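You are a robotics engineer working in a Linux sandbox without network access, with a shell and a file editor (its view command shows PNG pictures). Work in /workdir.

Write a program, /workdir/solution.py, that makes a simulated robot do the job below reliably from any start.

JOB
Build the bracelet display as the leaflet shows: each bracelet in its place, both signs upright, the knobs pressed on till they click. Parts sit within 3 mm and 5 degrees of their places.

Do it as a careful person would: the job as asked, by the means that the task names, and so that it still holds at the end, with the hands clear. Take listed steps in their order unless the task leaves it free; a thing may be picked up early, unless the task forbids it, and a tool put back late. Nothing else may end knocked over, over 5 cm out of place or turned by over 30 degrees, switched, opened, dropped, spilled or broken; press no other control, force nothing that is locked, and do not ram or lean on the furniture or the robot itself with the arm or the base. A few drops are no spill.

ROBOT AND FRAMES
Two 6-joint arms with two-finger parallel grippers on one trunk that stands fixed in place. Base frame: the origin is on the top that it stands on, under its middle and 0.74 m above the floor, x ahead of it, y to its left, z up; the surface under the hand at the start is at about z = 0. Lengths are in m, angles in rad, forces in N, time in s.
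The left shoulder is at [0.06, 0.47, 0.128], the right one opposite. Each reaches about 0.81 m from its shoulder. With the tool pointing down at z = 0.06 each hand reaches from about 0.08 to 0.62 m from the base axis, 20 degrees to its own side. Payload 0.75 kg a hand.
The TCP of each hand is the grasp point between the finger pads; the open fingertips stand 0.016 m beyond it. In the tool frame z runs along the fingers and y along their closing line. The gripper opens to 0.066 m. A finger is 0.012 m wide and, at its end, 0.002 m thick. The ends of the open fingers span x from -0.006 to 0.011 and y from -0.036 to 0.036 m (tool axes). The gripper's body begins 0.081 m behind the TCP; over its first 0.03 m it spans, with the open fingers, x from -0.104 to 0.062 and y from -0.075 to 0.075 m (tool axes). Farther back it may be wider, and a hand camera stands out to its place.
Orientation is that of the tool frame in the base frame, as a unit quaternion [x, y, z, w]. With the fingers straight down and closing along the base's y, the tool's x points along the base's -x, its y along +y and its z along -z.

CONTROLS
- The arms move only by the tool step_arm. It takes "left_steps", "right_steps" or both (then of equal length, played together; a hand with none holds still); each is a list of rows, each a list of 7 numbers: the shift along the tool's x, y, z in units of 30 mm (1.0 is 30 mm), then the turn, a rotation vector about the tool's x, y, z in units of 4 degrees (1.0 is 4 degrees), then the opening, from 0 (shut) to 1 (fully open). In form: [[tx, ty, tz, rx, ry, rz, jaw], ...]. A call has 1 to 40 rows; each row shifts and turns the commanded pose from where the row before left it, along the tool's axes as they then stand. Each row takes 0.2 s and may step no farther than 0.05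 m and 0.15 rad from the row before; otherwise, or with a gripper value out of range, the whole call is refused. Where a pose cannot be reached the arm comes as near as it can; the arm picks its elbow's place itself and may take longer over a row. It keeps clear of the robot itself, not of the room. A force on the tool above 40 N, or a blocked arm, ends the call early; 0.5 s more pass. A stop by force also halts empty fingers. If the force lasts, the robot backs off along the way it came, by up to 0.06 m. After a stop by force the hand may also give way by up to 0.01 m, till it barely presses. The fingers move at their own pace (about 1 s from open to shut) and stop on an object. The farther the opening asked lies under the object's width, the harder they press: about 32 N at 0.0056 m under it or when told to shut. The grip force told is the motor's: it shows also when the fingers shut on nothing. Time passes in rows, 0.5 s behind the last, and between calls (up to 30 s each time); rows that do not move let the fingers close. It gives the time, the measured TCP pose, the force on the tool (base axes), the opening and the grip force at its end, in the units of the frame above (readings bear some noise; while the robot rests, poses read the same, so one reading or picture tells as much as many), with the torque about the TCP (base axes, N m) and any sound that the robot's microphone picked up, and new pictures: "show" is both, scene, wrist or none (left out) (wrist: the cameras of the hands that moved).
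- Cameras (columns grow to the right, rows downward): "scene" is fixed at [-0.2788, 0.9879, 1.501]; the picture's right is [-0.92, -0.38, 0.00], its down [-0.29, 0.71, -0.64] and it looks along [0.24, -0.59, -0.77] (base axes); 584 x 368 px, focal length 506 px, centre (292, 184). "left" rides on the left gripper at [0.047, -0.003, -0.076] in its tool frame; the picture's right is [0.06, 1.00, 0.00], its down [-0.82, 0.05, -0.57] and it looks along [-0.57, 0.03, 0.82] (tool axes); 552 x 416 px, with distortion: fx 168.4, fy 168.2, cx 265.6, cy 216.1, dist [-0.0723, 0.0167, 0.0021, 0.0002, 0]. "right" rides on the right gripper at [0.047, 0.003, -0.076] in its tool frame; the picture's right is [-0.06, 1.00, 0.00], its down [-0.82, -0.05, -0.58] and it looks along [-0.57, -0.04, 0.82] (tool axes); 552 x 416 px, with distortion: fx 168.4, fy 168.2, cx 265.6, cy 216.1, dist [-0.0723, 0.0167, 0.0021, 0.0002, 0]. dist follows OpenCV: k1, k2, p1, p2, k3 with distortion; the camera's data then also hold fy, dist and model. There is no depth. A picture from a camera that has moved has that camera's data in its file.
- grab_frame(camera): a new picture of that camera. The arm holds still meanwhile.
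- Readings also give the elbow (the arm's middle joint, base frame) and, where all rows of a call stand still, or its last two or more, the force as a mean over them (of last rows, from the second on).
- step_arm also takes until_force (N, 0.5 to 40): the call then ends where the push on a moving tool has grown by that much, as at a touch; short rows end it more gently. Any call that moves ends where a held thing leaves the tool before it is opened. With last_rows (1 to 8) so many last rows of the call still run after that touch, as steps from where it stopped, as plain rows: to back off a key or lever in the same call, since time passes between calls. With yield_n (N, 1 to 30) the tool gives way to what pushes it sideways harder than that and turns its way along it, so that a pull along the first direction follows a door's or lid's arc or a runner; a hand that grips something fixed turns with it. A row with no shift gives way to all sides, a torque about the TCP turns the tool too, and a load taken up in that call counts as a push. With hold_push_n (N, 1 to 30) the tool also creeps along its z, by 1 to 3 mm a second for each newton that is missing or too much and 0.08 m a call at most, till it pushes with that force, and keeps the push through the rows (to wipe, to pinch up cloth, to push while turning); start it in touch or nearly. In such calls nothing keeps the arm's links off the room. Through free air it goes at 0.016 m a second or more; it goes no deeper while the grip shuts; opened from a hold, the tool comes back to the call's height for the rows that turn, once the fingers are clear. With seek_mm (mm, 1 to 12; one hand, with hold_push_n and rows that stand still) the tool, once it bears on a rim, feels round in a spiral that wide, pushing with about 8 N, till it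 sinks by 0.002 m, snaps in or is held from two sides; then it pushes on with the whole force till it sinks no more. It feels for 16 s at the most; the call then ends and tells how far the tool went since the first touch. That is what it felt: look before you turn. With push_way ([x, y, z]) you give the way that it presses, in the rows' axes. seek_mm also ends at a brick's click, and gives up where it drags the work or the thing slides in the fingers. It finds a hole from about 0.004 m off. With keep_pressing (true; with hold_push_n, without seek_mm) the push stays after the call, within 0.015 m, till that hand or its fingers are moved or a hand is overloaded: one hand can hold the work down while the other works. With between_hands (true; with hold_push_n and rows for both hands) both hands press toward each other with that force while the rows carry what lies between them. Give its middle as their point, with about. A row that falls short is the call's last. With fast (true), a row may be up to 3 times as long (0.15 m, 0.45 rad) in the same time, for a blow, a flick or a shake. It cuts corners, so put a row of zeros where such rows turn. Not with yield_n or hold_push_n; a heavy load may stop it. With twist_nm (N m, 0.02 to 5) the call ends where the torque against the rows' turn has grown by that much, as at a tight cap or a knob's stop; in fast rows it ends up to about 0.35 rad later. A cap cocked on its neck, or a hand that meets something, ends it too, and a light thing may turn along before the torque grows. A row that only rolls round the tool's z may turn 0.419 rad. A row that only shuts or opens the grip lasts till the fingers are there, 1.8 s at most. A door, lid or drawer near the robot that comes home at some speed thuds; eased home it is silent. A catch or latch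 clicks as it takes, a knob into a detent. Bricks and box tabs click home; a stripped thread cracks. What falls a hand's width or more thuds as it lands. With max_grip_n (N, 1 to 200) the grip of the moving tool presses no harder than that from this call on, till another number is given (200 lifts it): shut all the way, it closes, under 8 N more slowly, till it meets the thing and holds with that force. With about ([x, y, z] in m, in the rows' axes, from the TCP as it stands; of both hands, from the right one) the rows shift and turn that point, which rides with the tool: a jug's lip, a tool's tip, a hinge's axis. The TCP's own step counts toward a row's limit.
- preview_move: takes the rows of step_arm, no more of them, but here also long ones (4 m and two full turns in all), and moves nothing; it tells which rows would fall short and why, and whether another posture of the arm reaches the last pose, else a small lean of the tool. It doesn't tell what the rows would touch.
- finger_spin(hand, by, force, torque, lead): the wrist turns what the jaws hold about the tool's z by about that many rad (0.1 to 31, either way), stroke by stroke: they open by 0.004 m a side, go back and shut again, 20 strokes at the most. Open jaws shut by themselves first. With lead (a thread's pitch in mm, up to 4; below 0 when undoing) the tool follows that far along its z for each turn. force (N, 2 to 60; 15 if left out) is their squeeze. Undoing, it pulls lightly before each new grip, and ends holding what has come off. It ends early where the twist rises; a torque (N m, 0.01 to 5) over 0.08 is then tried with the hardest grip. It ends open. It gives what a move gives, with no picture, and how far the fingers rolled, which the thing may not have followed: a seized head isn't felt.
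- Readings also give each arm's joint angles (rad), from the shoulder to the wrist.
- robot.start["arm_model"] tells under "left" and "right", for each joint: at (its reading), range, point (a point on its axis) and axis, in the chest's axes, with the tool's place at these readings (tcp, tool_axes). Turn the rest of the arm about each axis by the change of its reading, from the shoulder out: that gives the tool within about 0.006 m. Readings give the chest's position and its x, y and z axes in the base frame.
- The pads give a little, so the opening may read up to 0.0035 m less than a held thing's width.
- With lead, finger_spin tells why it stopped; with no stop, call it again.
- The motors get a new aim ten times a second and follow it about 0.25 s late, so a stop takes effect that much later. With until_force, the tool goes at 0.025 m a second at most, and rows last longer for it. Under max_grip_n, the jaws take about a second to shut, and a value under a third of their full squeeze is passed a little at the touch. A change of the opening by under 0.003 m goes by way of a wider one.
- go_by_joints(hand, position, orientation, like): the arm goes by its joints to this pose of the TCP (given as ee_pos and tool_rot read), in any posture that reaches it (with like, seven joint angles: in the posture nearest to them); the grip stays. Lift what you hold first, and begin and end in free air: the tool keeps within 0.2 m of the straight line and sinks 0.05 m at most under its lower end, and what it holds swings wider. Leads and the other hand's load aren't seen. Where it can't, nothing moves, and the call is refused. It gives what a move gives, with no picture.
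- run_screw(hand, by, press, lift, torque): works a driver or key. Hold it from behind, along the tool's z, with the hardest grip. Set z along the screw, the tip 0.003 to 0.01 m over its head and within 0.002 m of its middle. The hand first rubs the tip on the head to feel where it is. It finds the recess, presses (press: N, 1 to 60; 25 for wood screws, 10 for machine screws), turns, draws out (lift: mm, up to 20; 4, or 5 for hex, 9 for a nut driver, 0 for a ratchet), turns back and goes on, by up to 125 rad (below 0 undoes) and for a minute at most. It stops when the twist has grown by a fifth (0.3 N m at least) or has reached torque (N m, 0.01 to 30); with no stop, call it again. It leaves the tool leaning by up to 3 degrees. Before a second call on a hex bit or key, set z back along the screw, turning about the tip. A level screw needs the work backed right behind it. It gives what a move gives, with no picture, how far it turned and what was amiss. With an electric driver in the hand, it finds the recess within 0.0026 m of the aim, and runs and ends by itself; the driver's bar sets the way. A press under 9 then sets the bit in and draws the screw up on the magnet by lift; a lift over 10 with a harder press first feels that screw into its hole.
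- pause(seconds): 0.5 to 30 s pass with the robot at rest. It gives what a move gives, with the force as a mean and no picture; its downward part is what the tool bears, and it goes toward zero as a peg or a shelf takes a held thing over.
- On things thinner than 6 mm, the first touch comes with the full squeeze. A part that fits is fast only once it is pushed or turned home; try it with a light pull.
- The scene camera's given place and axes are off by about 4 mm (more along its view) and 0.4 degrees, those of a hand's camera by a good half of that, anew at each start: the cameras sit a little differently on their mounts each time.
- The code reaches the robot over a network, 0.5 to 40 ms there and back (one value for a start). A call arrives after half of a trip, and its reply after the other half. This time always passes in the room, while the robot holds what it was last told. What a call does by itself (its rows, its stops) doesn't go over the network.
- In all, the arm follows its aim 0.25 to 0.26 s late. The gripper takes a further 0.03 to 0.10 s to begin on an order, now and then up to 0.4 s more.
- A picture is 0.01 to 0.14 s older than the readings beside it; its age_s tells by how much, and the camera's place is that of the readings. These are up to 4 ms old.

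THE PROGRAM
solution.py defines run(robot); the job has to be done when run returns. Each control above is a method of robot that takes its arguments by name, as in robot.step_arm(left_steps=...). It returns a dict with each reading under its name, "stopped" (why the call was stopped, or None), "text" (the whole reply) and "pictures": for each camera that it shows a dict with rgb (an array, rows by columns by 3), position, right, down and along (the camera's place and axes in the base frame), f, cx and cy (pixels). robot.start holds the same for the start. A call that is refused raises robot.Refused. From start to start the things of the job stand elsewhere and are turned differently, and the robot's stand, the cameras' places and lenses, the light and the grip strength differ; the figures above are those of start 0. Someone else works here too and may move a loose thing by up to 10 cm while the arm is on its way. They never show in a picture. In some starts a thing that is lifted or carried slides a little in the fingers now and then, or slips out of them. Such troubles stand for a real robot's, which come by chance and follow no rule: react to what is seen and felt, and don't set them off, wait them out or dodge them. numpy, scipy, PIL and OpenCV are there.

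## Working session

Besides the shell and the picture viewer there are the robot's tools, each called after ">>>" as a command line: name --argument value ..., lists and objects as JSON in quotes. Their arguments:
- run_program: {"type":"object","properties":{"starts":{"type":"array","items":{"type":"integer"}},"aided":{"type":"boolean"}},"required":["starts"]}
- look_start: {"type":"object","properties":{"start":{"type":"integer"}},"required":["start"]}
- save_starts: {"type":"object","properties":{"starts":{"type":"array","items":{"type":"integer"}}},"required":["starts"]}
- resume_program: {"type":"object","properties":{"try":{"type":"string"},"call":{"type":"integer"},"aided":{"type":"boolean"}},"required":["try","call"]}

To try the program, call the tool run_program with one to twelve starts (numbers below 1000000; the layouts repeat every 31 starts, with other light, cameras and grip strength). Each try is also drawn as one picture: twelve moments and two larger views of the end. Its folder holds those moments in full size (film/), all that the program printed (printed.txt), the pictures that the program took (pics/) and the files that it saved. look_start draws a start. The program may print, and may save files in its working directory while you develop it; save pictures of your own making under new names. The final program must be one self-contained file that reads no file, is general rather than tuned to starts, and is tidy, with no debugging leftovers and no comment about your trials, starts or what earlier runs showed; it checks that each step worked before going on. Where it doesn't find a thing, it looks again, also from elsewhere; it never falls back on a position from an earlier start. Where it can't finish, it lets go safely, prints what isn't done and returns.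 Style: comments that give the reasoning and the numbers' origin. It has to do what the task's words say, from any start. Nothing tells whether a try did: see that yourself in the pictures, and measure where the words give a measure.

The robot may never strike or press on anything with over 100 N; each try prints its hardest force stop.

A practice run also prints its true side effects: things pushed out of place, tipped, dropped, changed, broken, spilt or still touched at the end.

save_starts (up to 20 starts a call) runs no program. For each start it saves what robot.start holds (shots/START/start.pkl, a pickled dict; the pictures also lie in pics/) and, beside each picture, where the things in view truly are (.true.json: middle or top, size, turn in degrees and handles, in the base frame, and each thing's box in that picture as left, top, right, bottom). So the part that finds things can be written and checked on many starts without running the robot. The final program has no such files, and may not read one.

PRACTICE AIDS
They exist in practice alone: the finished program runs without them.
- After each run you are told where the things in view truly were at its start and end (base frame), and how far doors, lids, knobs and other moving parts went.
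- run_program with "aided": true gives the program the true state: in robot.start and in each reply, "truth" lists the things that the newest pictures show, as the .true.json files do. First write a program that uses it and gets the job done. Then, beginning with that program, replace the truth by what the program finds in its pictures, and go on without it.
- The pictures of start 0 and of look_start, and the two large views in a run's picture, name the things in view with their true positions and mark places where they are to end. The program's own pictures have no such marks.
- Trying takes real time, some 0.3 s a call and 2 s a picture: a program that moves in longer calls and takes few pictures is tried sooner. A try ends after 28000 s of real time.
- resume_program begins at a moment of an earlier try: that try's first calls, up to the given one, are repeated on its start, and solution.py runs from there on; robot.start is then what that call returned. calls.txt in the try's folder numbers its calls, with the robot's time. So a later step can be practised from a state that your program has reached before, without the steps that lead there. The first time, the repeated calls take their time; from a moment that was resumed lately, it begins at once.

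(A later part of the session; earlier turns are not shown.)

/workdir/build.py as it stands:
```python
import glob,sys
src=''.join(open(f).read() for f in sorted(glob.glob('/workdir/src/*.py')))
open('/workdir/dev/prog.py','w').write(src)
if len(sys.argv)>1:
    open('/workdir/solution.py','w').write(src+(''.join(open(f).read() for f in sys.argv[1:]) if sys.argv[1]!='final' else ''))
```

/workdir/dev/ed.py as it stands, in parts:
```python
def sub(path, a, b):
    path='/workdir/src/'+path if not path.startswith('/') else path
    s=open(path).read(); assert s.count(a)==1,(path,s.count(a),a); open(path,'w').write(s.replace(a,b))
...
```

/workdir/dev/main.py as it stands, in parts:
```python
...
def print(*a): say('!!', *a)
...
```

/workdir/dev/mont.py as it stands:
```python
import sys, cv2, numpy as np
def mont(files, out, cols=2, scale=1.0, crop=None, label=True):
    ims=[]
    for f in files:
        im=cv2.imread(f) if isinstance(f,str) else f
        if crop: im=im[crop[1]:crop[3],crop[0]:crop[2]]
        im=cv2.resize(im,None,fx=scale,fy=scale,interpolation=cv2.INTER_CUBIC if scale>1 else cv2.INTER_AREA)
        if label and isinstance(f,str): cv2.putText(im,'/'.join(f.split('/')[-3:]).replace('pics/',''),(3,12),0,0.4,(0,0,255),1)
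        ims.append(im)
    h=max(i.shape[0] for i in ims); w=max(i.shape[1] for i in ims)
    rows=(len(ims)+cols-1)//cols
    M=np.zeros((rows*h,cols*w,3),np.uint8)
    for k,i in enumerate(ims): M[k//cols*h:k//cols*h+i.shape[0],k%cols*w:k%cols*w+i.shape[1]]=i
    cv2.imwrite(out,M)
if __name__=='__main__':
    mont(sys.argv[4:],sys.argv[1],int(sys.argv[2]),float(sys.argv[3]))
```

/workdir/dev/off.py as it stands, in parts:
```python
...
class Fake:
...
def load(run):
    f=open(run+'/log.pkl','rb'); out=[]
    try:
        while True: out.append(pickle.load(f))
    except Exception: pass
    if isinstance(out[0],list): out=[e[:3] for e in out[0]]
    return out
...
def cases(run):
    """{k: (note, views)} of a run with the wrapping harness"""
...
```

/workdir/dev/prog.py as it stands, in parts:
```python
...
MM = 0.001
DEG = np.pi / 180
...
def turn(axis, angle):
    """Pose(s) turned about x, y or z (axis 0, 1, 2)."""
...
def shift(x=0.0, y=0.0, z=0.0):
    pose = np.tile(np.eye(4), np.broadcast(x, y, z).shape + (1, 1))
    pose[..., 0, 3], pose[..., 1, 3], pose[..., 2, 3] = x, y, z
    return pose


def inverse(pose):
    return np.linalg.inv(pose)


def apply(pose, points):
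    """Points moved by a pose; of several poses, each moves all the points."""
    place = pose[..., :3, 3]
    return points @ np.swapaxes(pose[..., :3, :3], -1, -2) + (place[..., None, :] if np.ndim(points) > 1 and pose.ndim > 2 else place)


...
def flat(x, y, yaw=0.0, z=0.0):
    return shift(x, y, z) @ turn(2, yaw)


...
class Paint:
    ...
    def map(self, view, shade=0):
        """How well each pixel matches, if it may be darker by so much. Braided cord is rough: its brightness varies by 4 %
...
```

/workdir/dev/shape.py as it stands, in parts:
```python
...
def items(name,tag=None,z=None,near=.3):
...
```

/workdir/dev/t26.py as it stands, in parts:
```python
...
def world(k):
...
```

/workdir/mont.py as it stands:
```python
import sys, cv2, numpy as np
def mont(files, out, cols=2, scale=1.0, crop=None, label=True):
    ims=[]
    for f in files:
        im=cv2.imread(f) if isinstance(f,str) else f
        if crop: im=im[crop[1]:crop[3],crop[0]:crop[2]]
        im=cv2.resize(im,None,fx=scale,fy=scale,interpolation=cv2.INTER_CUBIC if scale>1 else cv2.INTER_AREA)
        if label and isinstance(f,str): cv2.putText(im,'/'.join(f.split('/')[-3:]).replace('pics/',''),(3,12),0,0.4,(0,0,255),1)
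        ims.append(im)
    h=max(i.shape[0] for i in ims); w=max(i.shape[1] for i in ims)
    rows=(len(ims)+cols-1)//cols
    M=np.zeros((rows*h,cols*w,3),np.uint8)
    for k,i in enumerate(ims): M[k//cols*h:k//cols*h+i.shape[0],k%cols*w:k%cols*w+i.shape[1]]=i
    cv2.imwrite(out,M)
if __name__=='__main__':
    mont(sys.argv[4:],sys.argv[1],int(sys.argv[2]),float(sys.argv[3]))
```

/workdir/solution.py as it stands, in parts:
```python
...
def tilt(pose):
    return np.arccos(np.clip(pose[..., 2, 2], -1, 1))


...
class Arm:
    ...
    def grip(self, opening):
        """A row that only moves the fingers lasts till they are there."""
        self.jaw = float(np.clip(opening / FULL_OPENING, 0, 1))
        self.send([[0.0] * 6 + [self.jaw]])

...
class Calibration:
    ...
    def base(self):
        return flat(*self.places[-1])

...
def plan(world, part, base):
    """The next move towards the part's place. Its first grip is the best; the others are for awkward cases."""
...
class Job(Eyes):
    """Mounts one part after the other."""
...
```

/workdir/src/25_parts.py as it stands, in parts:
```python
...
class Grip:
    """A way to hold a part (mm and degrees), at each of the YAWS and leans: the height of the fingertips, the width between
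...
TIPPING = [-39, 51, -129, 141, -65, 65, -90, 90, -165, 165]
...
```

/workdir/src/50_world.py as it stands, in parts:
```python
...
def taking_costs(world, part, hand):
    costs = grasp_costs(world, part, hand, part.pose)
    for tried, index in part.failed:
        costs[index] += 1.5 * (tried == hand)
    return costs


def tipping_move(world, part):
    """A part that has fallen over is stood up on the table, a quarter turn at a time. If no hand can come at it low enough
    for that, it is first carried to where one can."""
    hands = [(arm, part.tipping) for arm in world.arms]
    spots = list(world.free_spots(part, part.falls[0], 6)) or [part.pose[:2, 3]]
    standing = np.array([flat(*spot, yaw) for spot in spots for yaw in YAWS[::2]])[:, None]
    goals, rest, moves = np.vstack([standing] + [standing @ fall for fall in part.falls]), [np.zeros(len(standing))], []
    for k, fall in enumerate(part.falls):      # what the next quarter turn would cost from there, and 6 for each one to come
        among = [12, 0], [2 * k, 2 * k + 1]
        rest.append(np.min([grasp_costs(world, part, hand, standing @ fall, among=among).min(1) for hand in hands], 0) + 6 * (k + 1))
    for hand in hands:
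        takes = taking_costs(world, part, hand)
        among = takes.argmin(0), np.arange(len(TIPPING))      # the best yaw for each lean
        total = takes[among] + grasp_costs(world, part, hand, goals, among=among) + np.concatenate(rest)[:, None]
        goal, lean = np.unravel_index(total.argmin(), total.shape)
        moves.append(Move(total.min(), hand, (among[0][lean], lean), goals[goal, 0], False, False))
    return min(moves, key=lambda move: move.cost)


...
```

```bash
cd /workdir; cat dev/t40.py; cat dev/logtail.py; sed -n 1,60p dev/off.py
```

```text
from off import *
import sys
log=load(sys.argv[1]); k0,k1=map(int,sys.argv[2:4]); job=Job(Fake(log[0][2])); A={a.side:a for a in job.arms}; on=False
for e in log:
    if e[0]=='note':
        if e[2]['k']==k0: on=True; n=e[2]; a=A[n['side']]; a.offsets=n['offsets']; B=n['pose']; H=n['held']
        if e[2]['k']==k1: break
    elif on and e[0]=='step_arm':
        a.take(e[2]); rows=np.array(e[1][a.side+'_steps'])
        print(len(rows),rows[:,:3].sum(0)*30,(inverse(B)@a.tool()@H)[:3,3]*1e3,e[2][a.side+'_contact_force'],'w%.1f'%(a.opening*1e3),e[2].get('heard',''),'%.1f'%e[2]['t'])


import pickle as _pickle, time as _time
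class Logged:
    """dev only: records every call (without pixels; they are in pics/)"""
    def __init__(s, robot):
        s.r = robot; s.start = robot.start; s.Refused = robot.Refused; s.f = open('log.pkl', 'wb'); s.n = 0; s.truth = []; s.put('start', {}, robot.start)
    def put(s, n, k, r):
        s.t = r.get('t') or getattr(s, 't', 0); t = r.get('truth'); s.truth = (t['things'] if isinstance(t, dict) else t) if t else s.truth
        r = dict(r); r['pictures'] = {c: dict(p, rgb=cv2.imencode('.png', p['rgb'])[1]) for c, p in r.get('pictures', {}).items()}
        _pickle.dump((n, k, r), s.f); s.f.flush()
    def note(s, name, **k): _pickle.dump(('note', name, k), s.f)
    def __getattr__(s, n):
        def f(**k):
            try: r = getattr(s.r, n)(**k)
            except s.Refused as e:
                _pickle.dump(('refused', k, str(e)), s.f); raise
            s.n += 1; s.put(n, k, r); return r
        return f
_out = open('out.txt', 'w', buffering=1)
def say(*a): _out.write(' '.join(map(str, a)) + '\n')
np.set_printoptions(linewidth=200, suppress=True, precision=1)
import sys,pickle,json,glob,time; sys.path.insert(0,'/workdir/dev'); sys.path.insert(0,'/workdir')
from prog import *
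from mont import mont
np.set_printoptions(linewidth=200,suppress=True,precision=2)
class Fake:
    def __init__(s,start): s.start=start
def load(run):
    f=open(run+'/log.pkl','rb'); out=[]
    try:
        while True: out.append(pickle.load(f))
    except Exception: pass
    if isinstance(out[0],list): out=[e[:3] for e in out[0]]
    return out
def pic(p):
    return p if p['rgb'].ndim==3 else dict(p,rgb=cv2.imdecode(p['rgb'],1))
def draw(v,items,scale=2,crop=None):
    im=cv2.resize(v.rgb[...,::-1].copy(),None,fx=scale,fy=scale,interpolation=cv2.INTER_CUBIC); allp=[]
    for faces,pose in items:
        for pieces,paint in faces:
            P,px,n=v.outline(pieces,pose,v.hidden); allp.append(px)
            for p in px: cv2.circle(im,tuple(np.rint(((p+.5)*scale-.5)*16).astype(int)),12,(0,255,0),-1,cv2.LINE_AA,4)
    if crop:
        allp=np.vstack(allp); c=(allp.min(0)+allp.max(0))/2 if len(allp) else np.array([276,150])
        im=cv2.getRectSubPix(im,(int(crop[0]*scale),int(crop[1]*scale)),tuple(map(float,c*scale)))
    return im
def replay(run):
    """views of an e2 run with calibration redone; cached"""
    import os
    log=load(run); rb=Fake(log[0][2]); arms={s:Arm(rb,s) for s in('right','left')}; C=Calibration(list(arms.values())); V=[]; truth={}
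    for e in log:
        if e[0]=='note':
            if e[1]=='view': V[-1].tag=e[2]['tag']
            continue
        n,k,r=e; t=r.get('truth',[]) if isinstance(r,dict) else []; t=t['things'] if isinstance(t,dict) else t
        for x in t: truth[(x['name'],round(x['centre'][0],2),round(x['centre'][1],2))]=x
        if 'right_joint angles' in r:
            for A in arms.values(): A.take(r)
        for side,p in r['pictures'].items():
            if side!='scene':
                A=arms[side]; V.append(View(pic(p),A)); V[-1].tag='start'
    truth=list(truth.values()); b=[t for t in truth if t['name']=='display base'][0]
    if os.path.exists(run+'/cal.pkl'): cal=pickle.load(open(run+'/cal.pkl','rb'))
    else:
        for v in V[:2]: C.see_fingers(v)
        for v in V:
            if v.tag=='base' or (v.tag=='survey' and not any(s[0] is v.arm and s[1] is not None for s in C.evidence)):
                v.update()
                if v.tag=='survey':
                    sc,pose=search([v],WALNUT,Base.stencils,np.arange(0,180,6)*DEG,(.15,-.3),(.55,.15),(),1)[0]
                    f=max([Fit(Base.faces,pose@turn(2,a),[v],[.03]*3+[.1]*3,16) for a in(0,np.pi)],key=lambda f:f.support)
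                    if not C.places: C.places.append(np.r_[f.pose[:2,3],heading(f.pose)])
                else: f=Fit(Base.faces,C.base(),[v],[.02]*3+[.06]*3,16)
                if f.support>.6: C.see_base(v,f)
        cal=(C.places,{s:(a.offsets,a.mount) for s,a in arms.items()}); pickle.dump(cal,open(run+'/cal.pkl','wb'))
    for s,a in arms.items(): a.offsets,a.mount=cal[1][s]
    for v in V: v.update()
    return V,truth,flat(*cal[0][-1])
RUNS=['runs/010_start7']+sorted(r for r in glob.glob('runs/011_*') if not r.endswith('12'))
def tpose(t,z=None):
    return flat(t['centre'][0],t['centre'][1],t['yaw']*DEG,t['foot_top_z'][0] if z is None else z)
```

```bash
cd /workdir/dev; cat > t100.py <<'E'
from off import *
log=load(sys.argv[1]); n0,n1=map(int,sys.argv[2:4]); names=sys.argv[4:]; n=-1; last={}
for e in log:
    if e[0] in('note','refused'): continue
    n+=1; r=e[2]
    if not n0<=n<=n1: continue
    t=r.get('truth') or []; t=t['things'] if isinstance(t,dict) else t
    s=''
    for x in t:
        if any(m in x['name'] for m in names) and r.get('pictures'):
            s+=' %s%s y%d t%d'%(x['name'][-4:],np.round(np.array(x['centre'])*1e3),x['yaw'],x['tilt'])
    if 'right_ee_pos' in r: print(n,e[0][:4],'%.1f'%r['t'],np.round(np.array(r['right_ee_pos'])*1e3),np.round(r['right_contact_force']),'w%.0f'%(r['right_grip_width']*1e3),r.get('heard',''),s)
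E
python3 t100.py ../runs/040_start151 54 104 rest roll
```

```text
55 step 103.5 [ 237. -183.   66.] [1. 2. 4.] w58  
56 step 104.3 [ 237. -183.   66.] [-1. -3. -3.] w58  
57 step 105.0 [ 237. -182.   66.] [-1. -2. -1.] w58  
58 step 105.7 [ 238. -181.   66.] [1. 1. 0.] w58  
59 step 106.4 [ 238. -182.   66.] [-0. -1. -3.] w58  
60 step 107.5 [ 237. -182.   66.] [3. 2. 0.] w35  
62 step 110.1 [ 237. -182.  140.] [-0.  0. -8.] w0  
63 step 111.4 [ 237. -182.  142.] [ 4.  4. -3.] w58  
64 step 112.5 [ 236. -183.  172.] [ 0.  1. -6.] w58  
65 step 116.5 [ 241. -170.  146.] [6. 8. 2.] w58  
67 step 119.0 [ 247. -204.  149.] [ 6.  7. -0.] w58  
69 step 122.6 [ 253. -126.  147.] [-4. -8. -0.] w58  
71 step 125.1 [ 261. -158.  148.] [ 8.  8. -1.] w58  
73 step 128.5 [ 254. -125.  146.] [-3. -9. -1.] w58  
75 step 131.0 [ 261. -159.  148.] [ 7.  8. -1.] w58  
77 step 134.3 [ 255. -125.  147.] [-4. -8. -2.] w58  
79 step 136.9 [ 261. -159.  147.] [ 7.  9. -0.] w58  
81 step 140.2 [ 254. -126.  146.] [-4. -8. -0.] w58  
83 step 142.8 [ 261. -158.  148.] [ 7.  8. -1.] w58  
85 step 144.9 [ 260. -159.  148.] [ 1.  2. -5.] w60  
86 go_b 145.6 [ 260. -160.  149.] [ 2.  4. -3.] w60  
87 step 148.5 [ 304. -111.  118.] [ -5. -11.  -1.] w60  
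89 step 149.7 [254. -97.  75.] [2. 2. 5.] w60  
91 step 150.7 [255. -96.  74.] [-4. -9.  1.] w60  
92 step 151.4 [254. -97.  55.] [0. 2. 4.] w60  
93 step 152.1 [256. -98.  55.] [ 2.  2. -0.] w60  
94 step 152.8 [256. -96.  55.] [ 2.  3. -0.] w60  
96 step 154.4 [257. -96.  30.] [-2. -2.  8.] w60  
97 step 155.2 [257. -96.  30.] [-2. -4.  3.] w61  
98 step 155.9 [257. -96.  30.] [1. 3. 4.] w60  
99 step 156.6 [257. -96.  30.] [1. 2. 4.] w60  
100 step 157.3 [257. -96.  31.] [0. 1. 2.] w60  
101 step 158.0 [257. -96.  31.] [2. 4. 1.] w61  
102 step 158.7 [256. -96.  30.] [2. 5. 8.] w60  
103 step 159.7 [256. -97.  30.] [-1. -1. -2.] w60  
104 step 160.8 [260. -98.  33.] [4. 3. 6.] w37  
```

```bash
cd /workdir/dev; echo "    else: print(n,'pic',s)" >> t100.py; python3 t100.py ../runs/040_start151 54 135 rest roll | grep pic; ls ../runs/040_start151/film; ls ../runs/040_start151/pics | head -40 | tr '\n' ' '
```

```text
54 pic  roll[265. 197.  49.] y-77 t0 roll[ 237. -188.   49.] y147 t0 rest[224. -69.   6.] y-71 t0
61 pic  roll[265. 197.  49.] y-77 t0 roll[ 237. -187.   49.] y147 t0 rest[224. -69.   6.] y-71 t0
66 pic  roll[265. 197.  49.] y-77 t0 roll[266. -97.  18.] y163 t90 rest[183.   2.   6.] y-38 t0
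68 pic  roll[265. 197.  49.] y-77 t0 roll[266. -97.  18.] y163 t90 rest[183.   2.   6.] y-38 t0
70 pic  roll[265. 197.  49.] y-77 t0 roll[266. -97.  18.] y163 t90 rest[183.   2.   6.] y-38 t0
72 pic  roll[265. 197.  49.] y-77 t0 roll[266. -97.  18.] y163 t90 rest[183.   2.   6.] y-38 t0
74 pic  roll[265. 197.  49.] y-77 t0 roll[266. -97.  18.] y163 t90 rest[183.   2.   6.] y-38 t0
76 pic  roll[265. 197.  49.] y-77 t0 roll[266. -97.  18.] y163 t90 rest[183.   2.   6.] y-38 t0
78 pic  roll[265. 197.  49.] y-77 t0 roll[266. -97.  18.] y163 t90 rest[183.   2.   6.] y-38 t0
80 pic  roll[265. 197.  49.] y-77 t0 roll[266. -97.  18.] y163 t90 rest[183.   2.   6.] y-38 t0
82 pic  roll[265. 197.  49.] y-77 t0 roll[266. -97.  18.] y163 t90 rest[183.   2.   6.] y-38 t0
84 pic  roll[265. 197.  49.] y-77 t0 roll[266. -97.  18.] y163 t90 rest[183.   2.   6.] y-38 t0
88 pic  roll[265. 197.  49.] y-77 t0 roll[266. -97.  18.] y163 t90 rest[183.   2.   6.] y-38 t0
90 pic  roll[265. 197.  49.] y-77 t0 roll[266. -97.  18.] y163 t90 rest[183.   2.   6.] y-38 t0
95 pic  roll[265. 197.  49.] y-77 t0 roll[266. -97.  18.] y163 t90 rest[183.   2.   6.] y-38 t0
105 pic  roll[265. 197.  49.] y-77 t0 roll[270. -97.  18.] y174 t90 rest[183.   2.   6.] y-38 t0
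107 pic  roll[265. 197.  49.] y-77 t0 roll[269. -97.  60.] y168 t88 rest[183.   2.   6.] y-38 t0
109 pic  roll[265. 197.  49.] y-77 t0 roll[ 292. -237.   59.] y92 t85
118 pic  roll[265. 197.  49.] y-77 t0 roll[ 293. -232.   18.] y88 t90
120 pic  roll[265. 197.  49.] y-77 t0 roll[ 293. -232.   18.] y88 t90 rest[183.   2.   6.] y-38 t0
124 pic  roll[265. 197.  49.] y-77 t0 roll[ 293. -232.   18.] y88 t90 rest[183.   2.   6.] y-38 t0
131 pic  roll[265. 197.  49.] y-77 t0 roll[ 293. -232.   18.] y88 t90 rest[183.   2.   6.] y-38 t0
133 pic  roll[265. 197.  49.] y-77 t0 roll[ 293. -232.   62.] y88 t90 rest[183.   2.   6.] y-38 t0
135 pic  roll[265. 197.  49.] y-77 t0 roll[221.  41.  64.] y85 t0 rest[183.   2.   6.] y-38 t0
00_0s.png
01_45s.png
02_91s.png
03_134s.png
04_188s.png
05_264s.png
06_371s.png
07_513s.png
08_706s.png
09_828s.png
10_968s.png
11_1060s.png
000_left.json 000_left.png 000_right.json 000_right.png 000_scene.json 000_scene.png 006_right.json 006_right.png 008_right.json 008_right.png 011_right.json 011_right.png 013_right.json 013_right.png 016_right.json 016_right.png 018_right.json 018_right.png 021_right.json 021_right.png 023_right.json 023_right.png 026_right.json 026_right.png 028_right.json 028_right.png 032_left.json 032_left.png 034_left.json 034_left.png 037_left.json 037_left.png 039_left.json 039_left.png 042_left.json 042_left.png 044_left.json 044_left.png 047_left.json 047_left.png 
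```

```bash
cd /workdir/dev; cat > t101.py <<'E'
from off import *
for run in sorted(glob.glob('../runs/03[7-9]_*')+glob.glob('../runs/04*')):
    try: log=load(run)
    except Exception: continue
    t=None
    for e in log:
        if e[0] not in('note','refused') and e[2].get('truth'): t=e[2]['truth']
    if not t: continue
    t=t['things'] if isinstance(t,dict) else t
    g=lambda n:[x for x in t if x['name']==n]
    b=g('display base')[0]; B=flat(*b['centre'][:2],(b['yaw']+90)*DEG)
    loc=lambda x:apply(inverse(B),np.array(x['centre']))[:2]*1e3
    try:
        rolls=np.mean([loc(x) for x in g('display roll')],0)-[14,0]
        print(run[8:].ljust(14),'rolls',rolls.round(1),'bar',(loc(g('top bar')[0])-[14,0]).round(1),'head',(loc(g('header sign')[0])-[14,0]).round(1),'price',(loc(g('price sign')[0])-[-44.5,0]).round(1))
    except Exception as e: print(run,e)
E
python3 t101.py
```

```text
037_start0     rolls [ 0. -0.] bar [0. 0.] head [0. 1.] price [ 0.5 -1. ]
037_start1     rolls [-0.5 -0.2] bar [-1.   0.8] head [-1.   0.8] price [ 0.5 -1.2]
037_start11    rolls [-0.5  0. ] bar [-1.  1.] head [-1.  0.] price [0.5 0. ]
037_start13    rolls [0.5 1. ] bar [0. 1.] head [0. 2.] price [0.5 1. ]
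037_start14    rolls [-0.5 -0.1] bar [-0.  1.] head [-0.  1.] price [ 0.4 -0.1]
037_start15    rolls [0. 0.] bar [0. 0.] head [-0. -1.] price [ 0.3 -0.9]
037_start3     rolls [-0.9 -0.1] bar [0.1 0.3] head [0.1 0.3] price [0.2 0.4]
037_start5     rolls [ 0.5 -0.5] bar [-0.   0.5] head [-0.   0.5] price [ 0.5 -0.5]
037_start8     rolls [ 0.6 -0. ] bar [-0.1  0.2] head [-0.4  1.2] price [1.  0.8]
037_start9     rolls [-0.5  0.8] bar [-1.   0.8] head [-1.   0.8] price [-0.5 -0.2]
038_start11    rolls [0. 0.] bar [-1.  1.] head [-1.  1.] price [0.5 0. ]
038_start13    rolls [-1.  0.] bar [-1.  0.] head [-1.  1.] price [ 0.5 -1. ]
038_start15    rolls [0. 0.] bar [0.1 1. ] head [0.1 1. ] price [ 0.3 -0.9]
038_start22    rolls [-1.  -0.2] bar [-1.   0.8] head [-1.   1.8] price [ 0.5 -0.2]
038_start27    rolls [-0.4 -0.3] bar [-1.   0.1] head [ 88.9 349.3] price [ 198.5 -108. ]
038_start6     rolls [-0.7  0.2] bar [-1.   0.6] head [-0.4 -0.2] price [0.1 0.6]
039_start10    rolls [-0.5 -0.2] bar [0.  0.8] head [0.  1.8] price [-0.5 -0.2]
039_start12    rolls [0. 0.] bar [ 1. -0.] head [ 195.5 -128.9] price [ 1.3 -1. ]
039_start13    rolls [-1.   0.5] bar [0. 1.] head [0. 2.] price [0.5 0. ]
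039_start151   rolls [ 0. -0.] bar [-1.  -0.1] head [ 93.2 345.3] price [59.7 -1.9]
039_start27    rolls [ 0.6 -0.2] bar [0.  0.2] head [ 0.1 -0.8] price [1.2 1.2]
039_start28    rolls [-0.5 -0.3] bar [-1.   0.7] head [-160.5 -203.9] price [-155.5 -176.7]
039_start3     rolls [-0.4  0.1] bar [-1.  -0.4] head [-1.  -0.4] price [ 1.1 -1.5]
039_start37    rolls [0. 0.] bar [0.4 0.3] head [ 1.  -0.5] price [0.1 0.6]
039_start7     rolls [0.6 0.3] bar [-146.     7.7] head [ -90.5 -314.1] price [ -90.9 -326.9]
039_start8     rolls [ 0.6 -0. ] bar [ 0.3 -0.7] head [-0.1  0.2] price [1.  0.8]
040_start10    rolls [-0.5  0.8] bar [0.  0.8] head [-0.  -0.2] price [-0.5  0.8]
040_start12    rolls [ 0.  -0.2] bar [-0.1 -1.2] head [ 0.  -0.2] price [ 1.2 -1.2]
040_start146   rolls [-0.5  0.3] bar [-1.   0.8] head [-1.   0.8] price [0.5 0.8]
040_start151   rolls [-0.4 -0.8] bar [0.  0.2] head [0.  0.2] price [ 0.4 -0.8]
040_start2     rolls [-0.5  1. ] bar [0. 1.] head [-1.  2.] price [0.5 0. ]
040_start27    rolls [-0.5  0.7] bar [-0.1  1.2] head [0.9 2.3] price [0.3 0.1]
040_start28    rolls [0.5 0.8] bar [0.9 1.8] head [-0.   0.7] price [1.3 1.7]
040_start7     rolls [0.1 0.1] bar [-0.1 -1. ] head [ 0.2 -1.9] price [1.5 0.4]
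```

```bash
cd /workdir; cp -r src src_v9; cat dev/ed.py; grep -n "tipping" src/*.py dev/main.py
```

```text
def sub(path, a, b):
    path='/workdir/src/'+path if not path.startswith('/') else path
    s=open(path).read(); assert s.count(a)==1,(path,s.count(a),a); open(path,'w').write(s.replace(a,b))
def cut(path, a, b, new):
    """replace from the start of a up to the start of b (None: the end)"""
    path='/workdir/src/'+path if not path.startswith('/') else path
    s=open(path).read(); i=s.index(a); j=len(s) if b is None else s.index(b,i); open(path,'w').write(s[:i]+new+s[j:])
src/25_parts.py:228:    falls, tipping = [shift(-38 * MM, 0, 18 * MM) @ turn(1, np.pi / 2)], Grip(40, 36, 60, leans=TIPPING, beyond=4)
src/25_parts.py:327:    tipping = Grip(7, 22, 44, leans=TIPPING, beyond=3)
src/50_world.py:145:        return tipping_move(world, part)
src/50_world.py:166:def tipping_move(world, part):
src/50_world.py:169:    hands = [(arm, part.tipping) for arm in world.arms]
```

```bash
cd /workdir/dev; python3 - <<'E'
from ed import *
sub('25_parts.py',"""    falls, tipping = [shift(-38 * MM, 0, 18 * MM) @ turn(1, np.pi / 2)], Grip(40, 36, 60, leans=TIPPING, beyond=4)
""","""    falls = [shift(-38 * MM, 0, 18 * MM) @ turn(1, np.pi / 2)]
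    tipping = [Grip(40, 36, opening, leans=TIPPING, beyond=4) for opening in (60, 44)]
""")
sub('25_parts.py',"    tipping = Grip(7, 22, 44, leans=TIPPING, beyond=3)","    tipping = [Grip(7, 22, opening, leans=TIPPING, beyond=3) for opening in (44, 30)]")
sub('50_world.py',"""    for that, it is first carried to where one can.\"\"\"
    hands = [(arm, part.tipping) for arm in world.arms]
""","""    for that, it is first carried to where one can. The fingers open less only if it has rolled up against something.\"\"\"
    hands = list(itertools.product(world.arms, part.tipping))
""")
sub('50_world.py',"""        takes = taking_costs(world, part, hand)
        among""","""        takes = taking_costs(world, part, hand) + 8 * part.tipping.index(hand[1])
        among""")
E
cd ..; python3 build.py; cd dev; grep -n "def cases" -A32 off.py; grep -n "def things" -A10 off.py
```

```text
89:def cases(run):
90-    """{k: (note, views)} of a run with the wrapping harness"""
91-    log=load(run); rb=Fake(log[0][2]); arms={s:Arm(rb,s) for s in('right','left')}; raw=[]; out={}
92-    for e in log:
93-        if e[0]=='refused': continue
94-        if e[0]=='note':
95-            n=e[2]; A=arms[n['side']]; A.offsets,A.mount=n['offsets'],n['mount']; V=[]
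96-            for p,j,o,t in raw[-n['n']:]:
97-                A.joints,A.opening=j,o; V.append(View(pic(p),A)); V[-1].truth=t['things'] if isinstance(t,dict) else t
98-            out[n['k']]=(n,V); continue
99-        r=e[2]
100-        if e[0]!='grab_frame': last=r
101-        for s,A in arms.items():
102-            if s in r['pictures']: A.take(last); raw.append((r['pictures'][s],A.joints,A.opening,r.get('truth')))
103-    return out
104-def things(note):
105-    T=[Base('base'),Leaflet('leaflet'),Holder('sign holder')]+parts_in_order()
106-    for t,(p,m) in zip(T,note['things']): t.pose,t.mounted=p,m
107-    return T
108-def truerr(view,T,thing,pose):
109-    """truth - mine (mm), through the base"""
110-    b=[x for x in view.truth if x['name']=='display base']; ts=[x for x in view.truth if x['name']==thing.name]
111-    if not b or not ts: return np.full(3,np.nan)
112-    b=b[0]; M=T[0].pose@inverse(flat(b['centre'][0],b['centre'][1],(b['yaw']+90)*DEG))
113-    h=np.vstack(thing.hull()); c=apply(pose,(h.min(0)+h.max(0))/2)
114-    return min((apply(M,np.array(x['centre']))-c for x in ts),key=np.linalg.norm)*1e3
104:def things(note):
105-    T=[Base('base'),Leaflet('leaflet'),Holder('sign holder')]+parts_in_order()
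106-    for t,(p,m) in zip(T,note['things']): t.pose,t.mounted=p,m
107-    return T
108-def truerr(view,T,thing,pose):
109-    """truth - mine (mm), through the base"""
110-    b=[x for x in view.truth if x['name']=='display base']; ts=[x for x in view.truth if x['name']==thing.name]
111-    if not b or not ts: return np.full(3,np.nan)
112-    b=b[0]; M=T[0].pose@inverse(flat(b['centre'][0],b['centre'][1],(b['yaw']+90)*DEG))
113-    h=np.vstack(thing.hull()); c=apply(pose,(h.min(0)+h.max(0))/2)
114-    return min((apply(M,np.array(x['centre']))-c for x in ts),key=np.linalg.norm)*1e3
```

```bash
cd /workdir/dev; cat > t102.py <<'E'
from off import *
run='../runs/040_start151'; C=cases(run); n,V=C[4]; log=load(run); job=Job(Fake(log[0][2]))
for a in job.arms:
    for k,(m,_) in C.items():
        if m['side']==a.side: a.offsets,a.mount=m['offsets'],m['mount']; break
for t,(p,m) in zip(job.world.things,n['things']): t.pose,t.mounted=p,m
job.world.clutter=cKDTree([[0,0,-1]])
part=job.parts[0]; print(part.pose.round(3))
for dy in(0,.001,.002,.004):
    part.pose=shift(dy)@n['things'][3][0]
    t0=time.time(); m=plan(job.world,part,job.base.pose); print(m.cost,m.arm.side,m.grip.opening,m.grip.leans[m.index[1]],tilt(m.goal)/DEG,time.time()-t0)
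E
python3 t102.py; cd ..; python3 build.py final; awk '{ if (length($0)>136) print FILENAME": "FNR }' solution.py; head -30 solution.py; wc solution.py; grep -n -i "run 0\|start [0-9]\|trial\|debug" solution.py
```

```text
[[ 0.   -0.95  0.31  0.25]
 [ 0.    0.31  0.95 -0.15]
 [-1.   -0.    0.    0.02]
 [ 0.    0.    0.    1.  ]]
8.350555446157896 right 0.044 65 0.0 0.5903291702270508
8.517310927062516 right 0.044 65 0.0 0.6164443492889404
8.664205346243785 right 0.044 65 0.0 0.6024601459503174
8.798449726713397 right 0.044 65 0.0 0.5845773220062256
"""Builds the bracelet display: two rolls, six bracelets, the top bar, two knobs and two signs, in the leaflet's order.

The hands' readings are degrees out, and the parts have only a millimetre or two of play. So:
1. Each arm is calibrated with its own camera, on the display's base. The same pictures show where the parts are.
2. For each part, arm and grasp are chosen by reach and room. If no arm can do it in one carry, it is set down on the way.
3. Before the grasp the part is measured from close by. In the fingers it is measured again, at last together with the base.
4. After it is let go it is measured against the base, and set right if need be; a knob has to be heard to click.
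After any trouble (a part was moved, has slipped or doesn't go in) the step begins again from how things lie then.

Lengths are in metres and angles in radians, except in tables of sizes and where MM or DEG stands beside them.
"""
import contextlib
import itertools

import cv2
import numpy as np
from scipy.optimize import least_squares
from scipy.spatial import cKDTree
from scipy.spatial.transform import Rotation

cv2.setNumThreads(1)
MM = 0.001
DEG = np.pi / 180
UP = np.array([0.0, 0.0, 1.0])


# ------------------------------------------------------------------ poses (4 x 4 matrices)

def unit(v):
    return v / np.maximum(np.linalg.norm(v, axis=-1, keepdims=True), 1e-12)
  1992  14797 111336 solution.py
```

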